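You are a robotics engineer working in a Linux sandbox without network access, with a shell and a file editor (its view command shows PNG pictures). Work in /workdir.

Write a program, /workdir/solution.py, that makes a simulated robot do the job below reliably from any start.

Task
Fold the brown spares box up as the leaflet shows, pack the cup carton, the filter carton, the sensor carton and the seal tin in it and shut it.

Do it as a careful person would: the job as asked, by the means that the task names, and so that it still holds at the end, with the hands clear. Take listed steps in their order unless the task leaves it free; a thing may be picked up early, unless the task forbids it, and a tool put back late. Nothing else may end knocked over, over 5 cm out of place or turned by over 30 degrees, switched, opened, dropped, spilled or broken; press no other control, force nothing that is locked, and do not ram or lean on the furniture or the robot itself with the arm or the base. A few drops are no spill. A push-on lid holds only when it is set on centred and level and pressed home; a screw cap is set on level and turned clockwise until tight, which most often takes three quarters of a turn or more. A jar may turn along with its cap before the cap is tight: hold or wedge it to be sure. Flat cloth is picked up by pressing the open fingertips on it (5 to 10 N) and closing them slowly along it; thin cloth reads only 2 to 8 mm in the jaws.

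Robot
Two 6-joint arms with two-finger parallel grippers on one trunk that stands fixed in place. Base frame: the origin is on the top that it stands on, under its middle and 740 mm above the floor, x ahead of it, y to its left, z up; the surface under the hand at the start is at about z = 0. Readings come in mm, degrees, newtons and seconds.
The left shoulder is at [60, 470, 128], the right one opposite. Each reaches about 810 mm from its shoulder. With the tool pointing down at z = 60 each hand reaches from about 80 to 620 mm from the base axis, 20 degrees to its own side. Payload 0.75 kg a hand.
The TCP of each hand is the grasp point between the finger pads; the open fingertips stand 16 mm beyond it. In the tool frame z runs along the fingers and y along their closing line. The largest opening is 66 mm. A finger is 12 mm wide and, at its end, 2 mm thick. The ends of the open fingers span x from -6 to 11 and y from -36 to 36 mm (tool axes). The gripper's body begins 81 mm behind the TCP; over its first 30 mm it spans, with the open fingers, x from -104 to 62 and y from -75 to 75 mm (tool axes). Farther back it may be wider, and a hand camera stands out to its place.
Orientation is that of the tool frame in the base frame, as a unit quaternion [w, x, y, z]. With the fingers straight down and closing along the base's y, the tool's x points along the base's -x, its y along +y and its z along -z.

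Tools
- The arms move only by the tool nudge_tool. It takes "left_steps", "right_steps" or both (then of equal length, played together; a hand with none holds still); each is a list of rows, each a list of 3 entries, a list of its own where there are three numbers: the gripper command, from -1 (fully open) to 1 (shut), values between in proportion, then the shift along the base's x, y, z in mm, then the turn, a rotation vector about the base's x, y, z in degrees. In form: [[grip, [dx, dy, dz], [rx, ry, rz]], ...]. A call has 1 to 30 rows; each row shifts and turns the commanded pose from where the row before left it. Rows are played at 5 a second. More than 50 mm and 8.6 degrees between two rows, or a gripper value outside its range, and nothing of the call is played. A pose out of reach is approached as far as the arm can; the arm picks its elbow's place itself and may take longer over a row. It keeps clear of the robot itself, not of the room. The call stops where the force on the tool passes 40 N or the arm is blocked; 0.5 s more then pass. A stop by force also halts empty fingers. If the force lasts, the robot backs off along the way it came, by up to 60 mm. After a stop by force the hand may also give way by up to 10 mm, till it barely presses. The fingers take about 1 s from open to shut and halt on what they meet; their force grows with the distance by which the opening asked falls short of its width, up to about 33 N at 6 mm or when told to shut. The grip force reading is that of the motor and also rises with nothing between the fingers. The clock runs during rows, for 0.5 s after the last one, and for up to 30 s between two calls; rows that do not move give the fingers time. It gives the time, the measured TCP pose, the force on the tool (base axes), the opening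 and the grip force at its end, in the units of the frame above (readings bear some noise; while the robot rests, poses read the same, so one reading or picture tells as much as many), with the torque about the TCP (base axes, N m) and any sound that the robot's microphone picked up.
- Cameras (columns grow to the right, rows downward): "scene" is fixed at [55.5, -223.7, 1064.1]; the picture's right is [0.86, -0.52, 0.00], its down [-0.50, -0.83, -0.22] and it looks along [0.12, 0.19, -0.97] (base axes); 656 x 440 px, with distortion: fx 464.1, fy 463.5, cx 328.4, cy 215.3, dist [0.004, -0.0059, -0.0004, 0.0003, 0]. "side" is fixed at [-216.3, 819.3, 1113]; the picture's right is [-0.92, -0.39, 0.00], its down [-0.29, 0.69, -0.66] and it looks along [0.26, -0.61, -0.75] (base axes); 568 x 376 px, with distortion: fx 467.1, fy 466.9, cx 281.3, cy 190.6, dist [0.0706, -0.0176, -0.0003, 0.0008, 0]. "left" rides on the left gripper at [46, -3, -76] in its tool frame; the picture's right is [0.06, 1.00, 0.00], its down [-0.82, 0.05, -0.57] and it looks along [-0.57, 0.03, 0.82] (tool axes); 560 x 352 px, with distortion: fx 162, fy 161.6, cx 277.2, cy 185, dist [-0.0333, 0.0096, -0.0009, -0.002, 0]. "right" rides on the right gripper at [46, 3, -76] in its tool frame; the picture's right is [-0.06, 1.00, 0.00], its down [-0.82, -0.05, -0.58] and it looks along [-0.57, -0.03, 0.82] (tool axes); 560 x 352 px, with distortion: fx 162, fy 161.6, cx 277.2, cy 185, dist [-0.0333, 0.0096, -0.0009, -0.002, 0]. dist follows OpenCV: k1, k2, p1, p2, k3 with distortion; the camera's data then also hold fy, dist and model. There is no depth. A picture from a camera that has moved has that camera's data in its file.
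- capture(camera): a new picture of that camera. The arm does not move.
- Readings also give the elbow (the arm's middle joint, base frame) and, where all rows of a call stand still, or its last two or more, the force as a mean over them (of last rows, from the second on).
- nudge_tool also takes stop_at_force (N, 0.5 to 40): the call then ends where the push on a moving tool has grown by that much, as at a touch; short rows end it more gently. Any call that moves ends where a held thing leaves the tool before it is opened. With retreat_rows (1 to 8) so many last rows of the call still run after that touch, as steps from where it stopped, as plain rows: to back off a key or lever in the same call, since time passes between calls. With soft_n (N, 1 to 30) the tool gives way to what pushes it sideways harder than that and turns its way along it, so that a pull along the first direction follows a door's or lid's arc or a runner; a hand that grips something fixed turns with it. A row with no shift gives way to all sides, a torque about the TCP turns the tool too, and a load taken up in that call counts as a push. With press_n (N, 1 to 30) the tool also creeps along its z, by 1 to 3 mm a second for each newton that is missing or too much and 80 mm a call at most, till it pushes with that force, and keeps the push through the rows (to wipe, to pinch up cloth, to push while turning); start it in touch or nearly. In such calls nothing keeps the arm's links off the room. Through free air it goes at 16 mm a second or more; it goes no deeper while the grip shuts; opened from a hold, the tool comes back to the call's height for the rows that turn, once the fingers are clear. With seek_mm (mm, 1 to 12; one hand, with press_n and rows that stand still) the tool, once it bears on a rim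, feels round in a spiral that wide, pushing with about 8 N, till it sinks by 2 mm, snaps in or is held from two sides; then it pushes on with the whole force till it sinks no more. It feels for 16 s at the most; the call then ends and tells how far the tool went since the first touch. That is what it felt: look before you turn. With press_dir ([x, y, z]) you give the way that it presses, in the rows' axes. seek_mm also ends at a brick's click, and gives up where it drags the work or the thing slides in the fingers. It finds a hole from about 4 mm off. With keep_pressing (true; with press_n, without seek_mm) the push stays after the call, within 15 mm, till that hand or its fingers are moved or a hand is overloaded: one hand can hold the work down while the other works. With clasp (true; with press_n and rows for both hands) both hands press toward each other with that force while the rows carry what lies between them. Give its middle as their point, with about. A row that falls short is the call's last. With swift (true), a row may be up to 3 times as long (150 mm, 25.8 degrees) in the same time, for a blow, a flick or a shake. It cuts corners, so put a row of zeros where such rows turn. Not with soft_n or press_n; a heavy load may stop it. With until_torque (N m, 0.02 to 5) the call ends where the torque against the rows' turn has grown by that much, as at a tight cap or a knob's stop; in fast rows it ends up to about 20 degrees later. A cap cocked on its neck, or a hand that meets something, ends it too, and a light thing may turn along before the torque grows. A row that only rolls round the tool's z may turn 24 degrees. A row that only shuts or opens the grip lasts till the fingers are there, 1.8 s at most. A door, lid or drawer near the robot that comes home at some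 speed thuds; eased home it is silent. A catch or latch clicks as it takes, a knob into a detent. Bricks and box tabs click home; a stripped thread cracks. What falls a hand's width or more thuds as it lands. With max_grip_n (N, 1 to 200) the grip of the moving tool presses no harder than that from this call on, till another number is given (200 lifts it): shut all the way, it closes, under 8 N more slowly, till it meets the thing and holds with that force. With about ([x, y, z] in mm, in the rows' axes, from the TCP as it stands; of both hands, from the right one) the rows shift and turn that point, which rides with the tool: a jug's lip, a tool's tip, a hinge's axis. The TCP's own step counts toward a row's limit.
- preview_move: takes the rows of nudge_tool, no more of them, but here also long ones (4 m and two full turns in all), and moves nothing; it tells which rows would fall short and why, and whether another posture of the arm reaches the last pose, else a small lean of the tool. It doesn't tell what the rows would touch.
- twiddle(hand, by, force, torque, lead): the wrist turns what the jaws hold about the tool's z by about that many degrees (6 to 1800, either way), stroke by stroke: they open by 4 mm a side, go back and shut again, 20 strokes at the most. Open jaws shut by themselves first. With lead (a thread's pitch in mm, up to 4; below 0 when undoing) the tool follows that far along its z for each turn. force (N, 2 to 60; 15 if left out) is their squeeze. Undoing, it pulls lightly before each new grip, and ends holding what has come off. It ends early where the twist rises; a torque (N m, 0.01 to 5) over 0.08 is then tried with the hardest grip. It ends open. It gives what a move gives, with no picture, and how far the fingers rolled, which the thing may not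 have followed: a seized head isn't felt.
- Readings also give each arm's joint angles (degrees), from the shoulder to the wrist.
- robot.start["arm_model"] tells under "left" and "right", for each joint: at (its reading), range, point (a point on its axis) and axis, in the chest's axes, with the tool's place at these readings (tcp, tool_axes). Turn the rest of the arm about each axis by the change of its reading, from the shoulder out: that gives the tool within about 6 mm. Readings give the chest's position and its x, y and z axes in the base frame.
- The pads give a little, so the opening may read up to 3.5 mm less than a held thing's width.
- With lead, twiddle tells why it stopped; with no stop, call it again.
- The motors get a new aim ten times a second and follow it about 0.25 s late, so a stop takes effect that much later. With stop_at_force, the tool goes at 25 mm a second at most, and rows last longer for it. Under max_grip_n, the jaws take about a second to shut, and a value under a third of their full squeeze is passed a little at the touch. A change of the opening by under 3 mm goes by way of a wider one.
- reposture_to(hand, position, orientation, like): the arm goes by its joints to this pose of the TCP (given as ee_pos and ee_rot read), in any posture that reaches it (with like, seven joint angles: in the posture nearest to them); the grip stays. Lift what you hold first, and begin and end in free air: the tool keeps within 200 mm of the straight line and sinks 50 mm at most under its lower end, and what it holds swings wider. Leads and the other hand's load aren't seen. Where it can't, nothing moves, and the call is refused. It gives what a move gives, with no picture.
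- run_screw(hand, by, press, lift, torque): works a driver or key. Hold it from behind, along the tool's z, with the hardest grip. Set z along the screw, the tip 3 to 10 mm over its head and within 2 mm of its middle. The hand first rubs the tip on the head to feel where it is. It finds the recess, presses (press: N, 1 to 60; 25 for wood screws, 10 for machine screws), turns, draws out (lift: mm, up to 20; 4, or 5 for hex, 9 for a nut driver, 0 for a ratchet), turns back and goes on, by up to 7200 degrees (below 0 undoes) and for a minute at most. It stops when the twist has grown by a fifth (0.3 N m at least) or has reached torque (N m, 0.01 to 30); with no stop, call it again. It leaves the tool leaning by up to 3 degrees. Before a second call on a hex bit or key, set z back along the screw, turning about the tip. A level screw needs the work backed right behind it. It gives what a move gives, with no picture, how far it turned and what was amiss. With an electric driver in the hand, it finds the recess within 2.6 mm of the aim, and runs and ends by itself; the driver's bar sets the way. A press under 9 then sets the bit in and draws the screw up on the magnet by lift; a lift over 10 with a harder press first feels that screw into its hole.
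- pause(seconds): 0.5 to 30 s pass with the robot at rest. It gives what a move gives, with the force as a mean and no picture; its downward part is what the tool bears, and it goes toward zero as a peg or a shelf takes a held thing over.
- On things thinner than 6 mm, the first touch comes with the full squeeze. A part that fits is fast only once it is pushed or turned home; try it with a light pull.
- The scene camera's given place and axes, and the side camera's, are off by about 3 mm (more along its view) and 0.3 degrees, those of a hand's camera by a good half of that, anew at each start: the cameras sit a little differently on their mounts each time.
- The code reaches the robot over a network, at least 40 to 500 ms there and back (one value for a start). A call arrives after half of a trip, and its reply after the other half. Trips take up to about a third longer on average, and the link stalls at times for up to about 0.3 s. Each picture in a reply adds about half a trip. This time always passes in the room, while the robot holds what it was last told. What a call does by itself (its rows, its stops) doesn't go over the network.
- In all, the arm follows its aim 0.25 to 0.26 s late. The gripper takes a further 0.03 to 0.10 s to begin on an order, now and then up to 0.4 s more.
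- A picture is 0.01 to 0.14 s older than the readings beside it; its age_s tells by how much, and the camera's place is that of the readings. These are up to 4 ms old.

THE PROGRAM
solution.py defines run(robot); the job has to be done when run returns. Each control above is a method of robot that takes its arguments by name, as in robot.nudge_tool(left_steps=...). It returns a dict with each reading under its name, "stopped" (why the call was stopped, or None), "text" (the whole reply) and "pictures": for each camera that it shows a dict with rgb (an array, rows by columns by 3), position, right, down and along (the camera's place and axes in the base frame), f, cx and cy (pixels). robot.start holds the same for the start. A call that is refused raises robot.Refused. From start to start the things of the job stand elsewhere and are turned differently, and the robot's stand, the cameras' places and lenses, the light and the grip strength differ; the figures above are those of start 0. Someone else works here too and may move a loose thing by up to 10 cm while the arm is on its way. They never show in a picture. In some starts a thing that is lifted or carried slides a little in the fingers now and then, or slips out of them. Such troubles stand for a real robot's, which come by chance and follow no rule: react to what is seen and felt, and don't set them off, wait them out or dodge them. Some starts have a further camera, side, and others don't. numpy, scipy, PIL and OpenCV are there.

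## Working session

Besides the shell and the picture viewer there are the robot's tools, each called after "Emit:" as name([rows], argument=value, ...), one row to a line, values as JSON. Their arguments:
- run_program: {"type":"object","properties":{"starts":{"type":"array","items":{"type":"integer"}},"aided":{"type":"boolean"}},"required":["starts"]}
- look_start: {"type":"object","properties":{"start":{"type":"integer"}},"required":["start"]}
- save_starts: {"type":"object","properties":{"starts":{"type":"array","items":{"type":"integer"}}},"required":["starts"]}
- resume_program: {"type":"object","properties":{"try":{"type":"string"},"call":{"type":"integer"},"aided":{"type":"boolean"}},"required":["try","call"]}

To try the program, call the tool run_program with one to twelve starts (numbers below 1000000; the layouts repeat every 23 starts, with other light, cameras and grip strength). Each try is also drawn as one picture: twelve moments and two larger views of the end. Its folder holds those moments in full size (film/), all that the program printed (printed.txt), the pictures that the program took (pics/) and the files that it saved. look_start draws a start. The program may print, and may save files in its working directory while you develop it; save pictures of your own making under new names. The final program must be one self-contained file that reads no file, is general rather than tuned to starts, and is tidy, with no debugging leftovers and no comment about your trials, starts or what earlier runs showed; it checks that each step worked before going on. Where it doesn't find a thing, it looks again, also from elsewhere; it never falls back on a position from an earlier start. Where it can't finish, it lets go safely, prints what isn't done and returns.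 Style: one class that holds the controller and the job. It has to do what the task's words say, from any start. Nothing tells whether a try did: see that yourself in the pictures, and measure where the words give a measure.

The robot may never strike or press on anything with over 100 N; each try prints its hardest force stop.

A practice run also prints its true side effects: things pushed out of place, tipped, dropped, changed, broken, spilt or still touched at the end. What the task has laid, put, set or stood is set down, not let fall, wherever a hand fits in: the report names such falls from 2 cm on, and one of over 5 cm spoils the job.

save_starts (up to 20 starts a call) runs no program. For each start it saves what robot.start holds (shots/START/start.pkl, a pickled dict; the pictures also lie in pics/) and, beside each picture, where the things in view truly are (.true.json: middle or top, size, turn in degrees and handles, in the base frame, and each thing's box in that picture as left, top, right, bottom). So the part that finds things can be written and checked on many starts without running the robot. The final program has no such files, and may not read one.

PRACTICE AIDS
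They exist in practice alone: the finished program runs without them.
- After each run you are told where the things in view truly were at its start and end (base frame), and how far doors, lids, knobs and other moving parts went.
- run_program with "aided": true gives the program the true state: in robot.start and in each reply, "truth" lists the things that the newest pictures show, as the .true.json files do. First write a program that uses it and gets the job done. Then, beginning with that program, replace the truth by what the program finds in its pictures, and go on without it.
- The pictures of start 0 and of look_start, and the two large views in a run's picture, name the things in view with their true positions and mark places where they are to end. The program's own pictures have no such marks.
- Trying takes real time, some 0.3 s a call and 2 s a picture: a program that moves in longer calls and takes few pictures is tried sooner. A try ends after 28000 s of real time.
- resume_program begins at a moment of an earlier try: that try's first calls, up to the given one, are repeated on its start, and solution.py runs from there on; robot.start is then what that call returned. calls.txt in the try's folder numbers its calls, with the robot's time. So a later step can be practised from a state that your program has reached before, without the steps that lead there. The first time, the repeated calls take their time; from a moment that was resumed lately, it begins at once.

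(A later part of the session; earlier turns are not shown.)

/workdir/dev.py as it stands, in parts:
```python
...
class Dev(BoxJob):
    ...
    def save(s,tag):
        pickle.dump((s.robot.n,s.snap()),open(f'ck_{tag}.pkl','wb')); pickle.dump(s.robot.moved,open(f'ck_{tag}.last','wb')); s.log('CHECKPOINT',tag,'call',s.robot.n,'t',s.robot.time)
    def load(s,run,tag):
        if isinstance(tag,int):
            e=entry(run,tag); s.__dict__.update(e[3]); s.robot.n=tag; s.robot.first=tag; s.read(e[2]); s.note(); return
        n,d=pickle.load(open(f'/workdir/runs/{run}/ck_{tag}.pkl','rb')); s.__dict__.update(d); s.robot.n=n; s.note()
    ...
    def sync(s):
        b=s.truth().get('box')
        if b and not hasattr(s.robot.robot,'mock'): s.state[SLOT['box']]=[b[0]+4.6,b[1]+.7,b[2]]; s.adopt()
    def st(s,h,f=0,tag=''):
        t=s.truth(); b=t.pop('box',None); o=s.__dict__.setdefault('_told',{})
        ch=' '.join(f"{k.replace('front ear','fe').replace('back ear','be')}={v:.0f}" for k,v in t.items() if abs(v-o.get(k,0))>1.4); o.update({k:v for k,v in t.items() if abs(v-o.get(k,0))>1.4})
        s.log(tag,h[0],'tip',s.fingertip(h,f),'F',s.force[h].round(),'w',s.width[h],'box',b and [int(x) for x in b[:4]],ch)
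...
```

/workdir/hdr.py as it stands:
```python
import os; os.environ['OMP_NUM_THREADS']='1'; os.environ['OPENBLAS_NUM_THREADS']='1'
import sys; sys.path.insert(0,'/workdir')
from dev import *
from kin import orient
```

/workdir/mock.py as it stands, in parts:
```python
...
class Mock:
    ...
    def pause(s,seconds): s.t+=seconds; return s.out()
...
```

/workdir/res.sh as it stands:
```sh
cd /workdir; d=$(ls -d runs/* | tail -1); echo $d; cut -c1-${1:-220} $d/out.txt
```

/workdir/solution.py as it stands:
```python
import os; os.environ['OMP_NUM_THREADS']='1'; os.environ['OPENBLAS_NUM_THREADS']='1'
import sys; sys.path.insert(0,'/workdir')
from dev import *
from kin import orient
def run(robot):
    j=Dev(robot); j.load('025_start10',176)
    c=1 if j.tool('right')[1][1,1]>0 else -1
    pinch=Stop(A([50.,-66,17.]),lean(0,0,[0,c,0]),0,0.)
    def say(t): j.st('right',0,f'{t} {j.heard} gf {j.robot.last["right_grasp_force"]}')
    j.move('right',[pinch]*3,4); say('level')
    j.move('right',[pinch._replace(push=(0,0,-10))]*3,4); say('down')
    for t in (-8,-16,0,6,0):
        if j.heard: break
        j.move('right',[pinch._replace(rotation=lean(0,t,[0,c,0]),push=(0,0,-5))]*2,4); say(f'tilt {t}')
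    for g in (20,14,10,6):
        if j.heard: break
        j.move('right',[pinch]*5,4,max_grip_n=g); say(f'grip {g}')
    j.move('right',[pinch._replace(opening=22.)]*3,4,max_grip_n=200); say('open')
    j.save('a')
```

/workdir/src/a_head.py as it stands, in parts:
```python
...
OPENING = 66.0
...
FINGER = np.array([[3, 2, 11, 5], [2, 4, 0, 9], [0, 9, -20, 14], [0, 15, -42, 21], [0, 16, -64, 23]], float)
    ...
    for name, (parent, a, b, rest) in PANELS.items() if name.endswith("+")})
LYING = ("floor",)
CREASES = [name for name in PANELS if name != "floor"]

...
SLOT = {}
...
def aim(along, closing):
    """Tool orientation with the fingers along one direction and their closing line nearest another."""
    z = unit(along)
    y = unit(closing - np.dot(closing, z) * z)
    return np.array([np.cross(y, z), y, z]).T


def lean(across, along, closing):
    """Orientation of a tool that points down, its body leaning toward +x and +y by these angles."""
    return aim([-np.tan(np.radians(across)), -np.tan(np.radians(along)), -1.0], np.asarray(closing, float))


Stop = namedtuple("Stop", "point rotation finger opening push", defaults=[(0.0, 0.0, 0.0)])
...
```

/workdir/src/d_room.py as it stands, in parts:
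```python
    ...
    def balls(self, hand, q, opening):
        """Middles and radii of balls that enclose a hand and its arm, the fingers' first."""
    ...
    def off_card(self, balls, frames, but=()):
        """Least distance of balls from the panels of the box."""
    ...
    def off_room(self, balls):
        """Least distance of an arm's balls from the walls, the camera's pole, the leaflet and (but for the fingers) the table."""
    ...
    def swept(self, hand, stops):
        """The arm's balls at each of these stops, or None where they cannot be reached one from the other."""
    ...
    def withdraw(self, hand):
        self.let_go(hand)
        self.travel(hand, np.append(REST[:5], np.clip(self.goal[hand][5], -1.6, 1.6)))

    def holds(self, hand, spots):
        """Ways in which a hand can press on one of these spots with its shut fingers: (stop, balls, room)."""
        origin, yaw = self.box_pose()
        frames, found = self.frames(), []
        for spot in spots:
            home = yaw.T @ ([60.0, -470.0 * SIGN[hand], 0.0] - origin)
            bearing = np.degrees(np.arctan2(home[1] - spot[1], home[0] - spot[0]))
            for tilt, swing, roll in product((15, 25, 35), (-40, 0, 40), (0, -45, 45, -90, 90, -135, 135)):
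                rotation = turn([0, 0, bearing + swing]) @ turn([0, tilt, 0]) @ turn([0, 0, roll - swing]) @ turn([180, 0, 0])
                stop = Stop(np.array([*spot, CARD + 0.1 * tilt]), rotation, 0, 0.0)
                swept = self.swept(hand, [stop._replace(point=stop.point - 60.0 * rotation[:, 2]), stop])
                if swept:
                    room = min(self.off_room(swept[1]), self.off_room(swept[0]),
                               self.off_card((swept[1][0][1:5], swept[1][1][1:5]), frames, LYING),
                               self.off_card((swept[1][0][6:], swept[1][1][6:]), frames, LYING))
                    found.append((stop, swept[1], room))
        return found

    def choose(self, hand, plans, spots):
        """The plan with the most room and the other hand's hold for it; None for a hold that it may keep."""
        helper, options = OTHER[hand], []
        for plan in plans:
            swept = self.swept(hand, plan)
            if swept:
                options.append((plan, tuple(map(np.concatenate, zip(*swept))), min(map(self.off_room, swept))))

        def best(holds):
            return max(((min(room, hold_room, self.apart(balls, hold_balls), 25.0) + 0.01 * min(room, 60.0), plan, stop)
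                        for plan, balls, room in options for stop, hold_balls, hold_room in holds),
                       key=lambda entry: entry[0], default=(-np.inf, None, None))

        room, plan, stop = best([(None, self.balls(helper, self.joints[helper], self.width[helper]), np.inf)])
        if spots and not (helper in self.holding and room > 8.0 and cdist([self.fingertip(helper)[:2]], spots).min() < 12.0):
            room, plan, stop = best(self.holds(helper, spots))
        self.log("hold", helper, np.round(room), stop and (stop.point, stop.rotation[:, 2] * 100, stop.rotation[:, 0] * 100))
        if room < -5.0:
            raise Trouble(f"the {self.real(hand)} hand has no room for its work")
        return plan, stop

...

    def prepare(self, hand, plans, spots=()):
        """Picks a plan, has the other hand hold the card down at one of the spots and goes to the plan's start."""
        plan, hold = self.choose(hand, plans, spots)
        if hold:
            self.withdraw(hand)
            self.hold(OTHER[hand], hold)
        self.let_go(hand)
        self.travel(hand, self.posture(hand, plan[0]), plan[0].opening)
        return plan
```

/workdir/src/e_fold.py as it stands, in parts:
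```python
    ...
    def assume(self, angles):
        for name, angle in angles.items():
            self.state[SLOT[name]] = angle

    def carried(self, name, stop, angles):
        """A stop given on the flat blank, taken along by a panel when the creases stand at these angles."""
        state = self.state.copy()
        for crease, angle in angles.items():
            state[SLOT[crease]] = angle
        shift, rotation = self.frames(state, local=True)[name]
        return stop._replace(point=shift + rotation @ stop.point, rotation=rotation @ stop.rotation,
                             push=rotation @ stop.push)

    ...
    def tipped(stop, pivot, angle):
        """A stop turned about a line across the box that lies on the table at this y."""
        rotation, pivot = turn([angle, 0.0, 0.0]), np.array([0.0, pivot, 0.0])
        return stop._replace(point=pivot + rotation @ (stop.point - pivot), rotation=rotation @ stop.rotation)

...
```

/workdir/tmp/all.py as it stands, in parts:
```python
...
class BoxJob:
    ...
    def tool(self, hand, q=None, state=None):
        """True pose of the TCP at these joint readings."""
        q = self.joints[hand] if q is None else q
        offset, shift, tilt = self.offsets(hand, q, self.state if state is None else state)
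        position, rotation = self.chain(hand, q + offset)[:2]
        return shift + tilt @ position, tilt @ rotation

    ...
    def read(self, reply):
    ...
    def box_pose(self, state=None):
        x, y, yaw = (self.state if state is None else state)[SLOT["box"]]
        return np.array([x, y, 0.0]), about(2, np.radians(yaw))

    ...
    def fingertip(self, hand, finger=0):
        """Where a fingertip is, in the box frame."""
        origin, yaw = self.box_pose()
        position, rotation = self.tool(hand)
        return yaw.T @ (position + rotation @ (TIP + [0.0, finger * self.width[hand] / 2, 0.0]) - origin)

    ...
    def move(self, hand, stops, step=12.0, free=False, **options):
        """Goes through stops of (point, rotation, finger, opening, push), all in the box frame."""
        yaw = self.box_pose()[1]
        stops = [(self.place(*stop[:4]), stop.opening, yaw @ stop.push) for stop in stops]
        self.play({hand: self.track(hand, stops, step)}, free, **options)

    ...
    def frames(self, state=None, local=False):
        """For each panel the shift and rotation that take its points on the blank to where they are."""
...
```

Emit:
resume_program(try="025_start10", call=176, aided=true)

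```text
start 10: the program ran to its end; ended at 430 s after 6 calls; force stops 0; side effects: sb box right side is still touched; picture: runs/026_start10/film.png
truly, at the start (base frame, mm): brown spares box middle [216.0, 93.0, 2.0], turned 1.0 degrees; cup carton middle [227.0, -287.0, 15.0], turned 140.0 degrees; brown spares box inside top [215.0, 95.0, 3.0], turned 1.0 degrees; filter carton middle [164.0, -227.0, 14.0], turned 131.0 degrees; sensor carton middle [286.0, -226.0, 14.0], turned 133.0 degrees; seal tin middle [224.0, -164.0, 14.0], turned 136.0 degrees; leaflet middle [492.0, 107.0, 133.0], turned -85.0 degrees; brown spares box right front ear middle [338.0, -2.0, 2.0], turned to -0.0 degrees (shut 90.0, open 0.0); brown spares box right side middle [336.0, 96.0, 2.0], turned to 0.0 degrees (shut 90.0, open 0.0); brown spares box front wall middle [218.0, -3.0, 2.0], turned to -0.0 degrees (shut 90.0, open 0.0); brown spares box wall top middle [218.0, -30.0, 2.0], turned to -0.0 degrees (shut 90.0, open 0.0); brown spares box inner wall middle [219.0, -57.0, 2.0], turned to 0.0 degrees (shut 90.0, open 0.0); brown spares box right back ear middle [334.0, 191.0, 2.0], turned to 0.0 degrees (shut 90.0, open 0.0); brown spares box back wall middle [213.0, 189.0, 2.0], turned to -0.0 degrees (shut 90.0, open 0.0); brown spares box left front ear middle [97.0, -7.0, 2.0], turned to -0.0 degrees (shut 90.0, open 0.0); brown spares box right lid wing middle [322.0, 285.0, 2.0], turned to 0.0 degrees (shut 90.0, open 0.0)
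truly, at the end (base frame, mm): brown spares box middle [204.0, 89.0, 2.0], turned 3.0 degrees; cup carton middle [227.0, -287.0, 15.0], turned 140.0 degrees; brown spares box inside top [204.0, 90.0, 3.0], turned 3.0 degrees; filter carton middle [164.0, -227.0, 14.0], turned 131.0 degrees; sensor carton middle [286.0, -226.0, 14.0], turned 133.0 degrees; seal tin middle [224.0, -164.0, 14.0], turned 136.0 degrees; brown spares box right front ear middle [274.0, 23.0, 26.0], turned to 89.6 degrees (shut 90.0, open 0.0); brown spares box right side middle [300.0, 93.0, 26.0], turned to 90.2 degrees (shut 90.0, open 0.0); brown spares box inner wall middle [207.0, 24.0, 27.0], turned to 97.4 degrees (shut 90.0, open 0.0); brown spares box front wall middle [207.0, 17.0, 26.0], turned to 89.5 degrees (shut 90.0, open 0.0); brown spares box wall top middle [207.0, 20.0, 51.0], turned to 81.7 degrees (shut 90.0, open 0.0); brown spares box right back ear middle [271.0, 165.0, 25.0], turned to 79.7 degrees (shut 90.0, open 0.0); brown spares box left front ear middle [140.0, 17.0, 27.0], turned to 89.6 degrees (shut 90.0, open 0.0); brown spares box back wall middle [200.0, 184.0, 2.0], turned to 0.2 degrees (shut 90.0, open 0.0); brown spares box left side middle [107.0, 84.0, 27.0], turned to 89.3 degrees (shut 90.0, open 0.0); brown spares box right lid wing middle [306.0, 283.0, 2.0], turned to 0.8 degrees (shut 90.0, open 0.0)
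truly, parts that move: brown spares box right front ear turns from 90 (shut) to 0 (open) degrees: -0 at the start, -0 to 90.4 on the way, 89.6 at the end; brown spares box right side turns from 90 (shut) to 0 (open) degrees: 0 at the start, 0 to 91.8 on the way, 90.2 at the end; brown spares box front wall turns from 90 (shut) to 0 (open) degrees: -0 at the start, -0 to 90.6 on the way, 89.5 at the end; brown spares box wall top turns from 90 (shut) to 0 (open) degrees: -0 at the start, -0 to 97.8 on the way, 81.7 at the end; brown spares box inner wall turns from 90 (shut) to 0 (open) degrees: 0 at the start, 0 to 110.5 on the way, 97.4 at the end; brown spares box right back ear turns from 90 (shut) to 0 (open) degrees: 0 at the start, 0 to 79.8 on the way, 79.7 at the end; brown spares box back wall turns from 90 (shut) to 0 (open) degrees: -0 at the start, -0 to 2 on the way, 0.2 at the end; brown spares box left front ear turns from 90 (shut) to 0 (open) degrees: -0 at the start, -0 to 97.9 on the way, 89.6 at the end
```

```bash
cd /workdir; ./res.sh 250
```

```text
runs/026_start10
[177] level [] gf 19.1 r tip [ 49.6 -63.8  22.1] F [ 4. 11.  9.] w 8.1 box [206, 92, 2, 2] inner=110
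[178] down [] gf 19.6 r tip [ 48.5 -63.9  20.3] F [ 8. 19. 19.] w 8.2 box [206, 92, 2, 0] rim=73 inner=107 back=0
[179] tilt -8 [] gf 20.9 r tip [ 48.3 -63.1  19.5] F [10. 29.  0.] w 10.1 box [206, 91, 2, 0] 
[180] tilt -16 [] gf 21.2 r tip [ 47.7 -62.6  18.9] F [ 9. 31. -1.] w 14.8 box [205, 90, 2, 0] inner=105
[181] tilt 0 ['heard: click, click'] gf 20.1 r tip [ 47.2 -66.   17. ] F [-10. -23.   6.] w 8.6 box [204, 88, 3, 0] rim=82 inner=98 side+=90
[182] open ['heard: click, click'] gf 0.0 r tip [ 48.2 -65.1  18.4] F [-0. -1. -6.] w 21.7 box [204, 89, 3, 0] 
[182] CHECKPOINT a call 182 t 429.8
```

```bash
cd /workdir
python3 - <<'E'
s=open('src/d_room.py').read()
s=s.replace('''    def holds(self, hand, spots):''','''    def off_shapes(self, balls, shapes):
        """Least distance of an arm, but for its fingertips, from the walls of the box in each of these shapes."""
        keep = np.arange(len(balls[1])) % len(FINGER) + np.arange(len(balls[1])) // (2 * len(FINGER)) * 9 > 0
        return min(self.off_card((balls[0][keep], balls[1][keep]), self.frames(self.shaped(shape)), ("floor",)) for shape in shapes)

    def holds(self, hand, spots, shapes):''')
a=s.index("                    room = min(self.off_room(swept[1])"); b=s.index("                    found.append(")
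s=s[:a]+"                    room = min(self.off_room(swept[1]), self.off_room(swept[0]), self.off_shapes(swept[1], shapes))\n"+s[b:]
s=s.replace("        frames, found = self.frames(), []\n","        found = []\n")
s=s.replace("def choose(self, hand, plans, spots):","def choose(self, hand, plans, spots, shapes):").replace("best(self.holds(helper, spots))","best(self.holds(helper, spots, shapes))")
s=s.replace("def prepare(self, hand, plans, spots=()):","def prepare(self, hand, plans, spots=(), shapes=({},)):").replace("self.choose(hand, plans, spots)","self.choose(hand, plans, spots, shapes)")
open('src/d_room.py','w').write(s)
s=open('src/a_head.py').read()
s=s.replace('LYING = ("floor",)\n','')
open('src/a_head.py','w').write(s)
s=open('src/e_fold.py').read()
s=s.replace('''    def carried(self''','''    def shaped(self, angles):
        """The state with the creases at these angles."""
        state = self.state.copy()
        for crease, angle in angles.items():
            state[SLOT[crease]] = angle
        return state

    def carried(self''')
s=s.replace('''        state = self.state.copy()
        for crease, angle in angles.items():
            state[SLOT[crease]] = angle
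        shift, rotation = self.frames(state, local=True)[name]''','''        shift, rotation = self.frames(self.shaped(angles), local=True)[name]''')
open('src/e_fold.py','w').write(s)
E
cat > src/f_lid.py <<'E'

    # ------------------------------------------------------------------ the lid

    def release(self, hand, opening=30.0):
        """Opens the fingers where they are and draws them back."""
        rotation = self.box_pose()[1].T @ self.tool(hand, self.goal[hand])[1]
        stop = Stop(self.fingertip(hand), rotation, 0, opening)
        self.move(hand, [stop, stop])
        self.move(hand, [stop._replace(point=stop.point - 55.0 * rotation[:, 2])], 20.0, True)

    def raise_back(self):
        """Tips the box forward by a side to get a finger under the lid, then pushes the back wall upright."""
        def lifting(closing):
            pinch = Stop(np.array([96.5, 30.0, 24.0]), lean(0, -22, [closing, 0, 0]), 0, 0.0)
            above = pinch._replace(point=pinch.point - 55.0 * pinch.rotation[:, 2], opening=30.0)
            return [above, pinch._replace(opening=30.0), pinch, self.tipped(pinch, -72.0, 12.0)]

        def plan(closing):
            def at(back, lid, v, offset=(0.0, 0.0, 0.0)):
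                tip = self.carried("flap", Stop(np.array([40.0, v, 0.0]), np.eye(3), 0, 0.0), {"back": back, "lid": lid, "flap": 2.0}).point
                return Stop(tip + offset, lean(0, 36, [closing, 0, 0]), 0, 0.0)
            under = Stop(np.array([40.0, 270.0, 12.0]), lean(0, 36, [closing, 0, 0]), 0, 0.0)
            return ([under._replace(point=under.point + [0.0, 45.0, 45.0]), under._replace(point=under.point + [0.0, 20.0, 8.0]), under]
                    + [at(back, 7.0, 292.5, (0.0, -10.0, -26.0)) for back in (14, 24, 36, 48, 60)]
                    + [at(back, lid, 266.0, (0.0, 4.0, 0.0)) for back, lid in ((70, 7), (80, 7), (90, 9))])

        lift = self.prepare("right", [lifting(1)])
        self.move("right", lift[1:2], 15.0, True)
        self.move("right", lift[2:3] * 3)
        self.move("right", lift[3:], 8.0)
        self.st("right", 0, "lifted")
        stops = self.prepare("left", [plan(1), plan(-1)])
        self.move("left", stops[1:3], 10.0, True)
        self.st("left", 0, "under")
        self.move("right", [lift[2], lift[2]._replace(push=(0.0, 0.0, -18.0))], 6.0)
        self.st("right", 0, "down")
        self.sync()
        for stop in stops[3:]:
            self.move("left", [stop], 8.0)
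            self.st("left", 0, f"{stop.point}")
        self.robot.pause(seconds=6)
        self.move("left", [stops[-3], stops[-5]._replace(point=stops[-5].point + [0.0, 35.0, 0.0])], 12.0)
        self.st("left", 0, "off")
        self.release("right")
        self.assume({"back": 52.0})

    def twist_wing(self, sign):
        """Pinches a wing at its top corner and twists it past square."""
        name, s = "wing" + sign, float(sign + "1")

        def plan(closing, tilt):
            rotation = aim([-s * np.sin(np.radians(tilt)), -np.cos(np.radians(tilt)), 0.0], np.array([0, 0, closing]))

            def at(angle, opening, back=0.0):
                return self.carried(name, Stop(np.array([105.0 * s, 205.0, 1.5]) - back * rotation[:, 2], rotation, 0, opening), {name: angle})
            now = self.angle(name)
            return ([at(now, 45.0, 65.0), at(now, 45.0), at(now, 0.0)] + [at(angle, 0.0) for angle in np.linspace(now, 132, 8)[1:]]
                    + [at(100, 0.0), at(72, 0.0), at(72, 22.0), at(72, 22.0, 65.0)])

        stops = self.prepare("left", [plan(closing, tilt) for closing in (1, -1) for tilt in (35, 45)],
                             [(u, v) for u in (-30.0, 0.0, 30.0) for v in (0.0, 25.0)])
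        self.move("left", stops[1:2], 15.0, True)
        self.move("left", stops[2:3] * 4)
        for stop in stops[3:10]:
            self.move("left", [stop], 9.0)
            self.st("left", 0, f"{stop.point}")
        self.robot.pause(seconds=6)
        self.st("left", 0, "held")
        self.move("left", stops[10:], 12.0)
        self.assume({name: 70.0})
        self.st("left", 0, "off")

    def press_wing(self, sign):
        """Takes the lid and a bent wing between the fingers and presses the wing nearly flat on the lid."""
        name, s = "wing" + sign, float(sign + "1")

        def plan(closing, tilt):
            def at(angle, extra=0.0, back=0.0):
                half = np.radians(90.0 - angle / 2)
                inward, across = np.array([-s * np.cos(half), 0.0, np.sin(half)]), np.array([s * np.sin(half), 0.0, np.cos(half)])
                rotation = aim(np.sin(np.radians(tilt)) * inward - [0.0, np.cos(np.radians(tilt)), 0.0], closing * across)
                reach = 30.0 - 6.0 * np.cos(np.radians(tilt)) * np.cos(half)
                point = np.array([92.0 * s, 208.0, 1.5]) + inward * (27.0 * np.cos(half) - 4.0) - back * rotation[:, 2]
                return self.carried("lid", Stop(point, rotation, 0, min(2 * reach * np.sin(half) + 3.0 + extra, OPENING)), {})
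            now = self.angle(name)
            return ([at(now, 14.0, 65.0), at(now, 14.0)] + [at(angle) for angle in np.linspace(now, 168, 8)]
                    + [at(130, 4.0), at(100, 14.0), at(100, 14.0, 65.0)])

        stops = self.prepare("left", [plan(closing, tilt) for closing in (1, -1) for tilt in (25, 35)],
                             [(u, v) for u in (-30.0, 0.0, 30.0) for v in (0.0, 25.0)])
        self.move("left", stops[1:2], 15.0, True)
        for stop in stops[2:10]:
            self.move("left", [stop], 7.0)
            self.st("left", 0, f"{stop.point} {stop.opening:.0f}")
        self.robot.pause(seconds=7)
        self.st("left", 0, "held")
        self.move("left", stops[10:], 12.0)
        self.assume({name: 98.0})
        self.st("left", 0, "off")
E
cat hdr.py - > solution.py <<'E'
def run(robot):
    j=Dev(robot); j.load('026_start10','a'); j.sync()
    j.assume({'front':90,'rim':82,'inner':98})
    j.release('left'); j.withdraw('left')
    c=1 if j.tool('right')[1][1,1]>0 else -1
    pinch=Stop(A([48.,-68.2,18.]),lean(0,0,[0,c,0]),0,0.)
    j.move('right',[pinch]*4); j.state[SLOT['box']]=[195,25,0]; j.move('right',[pinch],10); j.st('right'); j.sync()
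    j.release('right'); j.save('a')
    j.raise_back(); j.sync(); j.save('b')
    j.twist_wing('+'); j.sync(); j.save('c')
    j.press_wing('+'); j.sync(); j.save('d')
E
python3 mock.py 026_start10 a; grep -E "CLOSE|hold " tmp/mock/out.txt
```

```text
[182] CLOSE left {'side+': (2, [21, 5, -28])}
[189] hold left 26.0 None
[193] hold right 14.0 None
[206] CLOSE right {'rim': (3, [-40, -75, -85]), 'inner': (3, [-40, 0, -85]), 'side+': (0, [-40, 15, -75])}
[207] CLOSE right {'side+': (2, [21, 18, -28])}
[208] hold right -32.0 (array([-30. ,   0. ,   4.5]), array([ 20.4,  15.9, -96.6]), array([-18.7, -96.2, -19.8]))Traceback (most recent call last):
  File "/workdir/mock.py", line 39, in <module>
    m=Mock(st,pics); runpy.run_path('/workdir/solution.py')['run'](m); print('mock ok, calls',m.n,'time',round(m.t))
                     ~~~~~~~~~~~~~~~~~~~~~~~~~~~~~~~~~~~~~~~~~~~~~^^^
  File "/workdir/solution.py", line 14, in run
    j.twist_wing('+'); j.sync(); j.save('c')
    ~~~~~~~~~~~~^^^^^
  File "/workdir/tmp/all.py", line 951, in twist_wing
    stops = self.prepare("left", [plan(closing, tilt) for closing in (1, -1) for tilt in (35, 45)],
                         [(u, v) for u in (-30.0, 0.0, 30.0) for v in (0.0, 25.0)])
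  File "/workdir/tmp/all.py", line 700, in prepare
    plan, hold = self.choose(hand, plans, spots, shapes)
                 ~~~~~~~~~~~^^^^^^^^^^^^^^^^^^^^^^^^^^^^
  File "/workdir/tmp/all.py", line 687, in choose
    raise Trouble(f"the {self.real(hand)} hand has no room for its work")
dev.Trouble: the left hand has no room for its work
```

```bash
cd /workdir; ls; wc -l src/*.py dev.py mock.py hdr.py solution.py
```

```text
__pycache__
dev.py
exp1.py
hdr.py
kin.py
mock.py
pics
res.sh
runs
shots
solution.py
src
start0
tmp
tools.py
  136 src/a_head.py
  210 src/b_arm.py
  200 src/c_see.py
  160 src/d_room.py
  185 src/e_fold.py
   99 src/f_lid.py
  135 dev.py
   39 mock.py
    4 hdr.py
   15 solution.py
 1183 total
```

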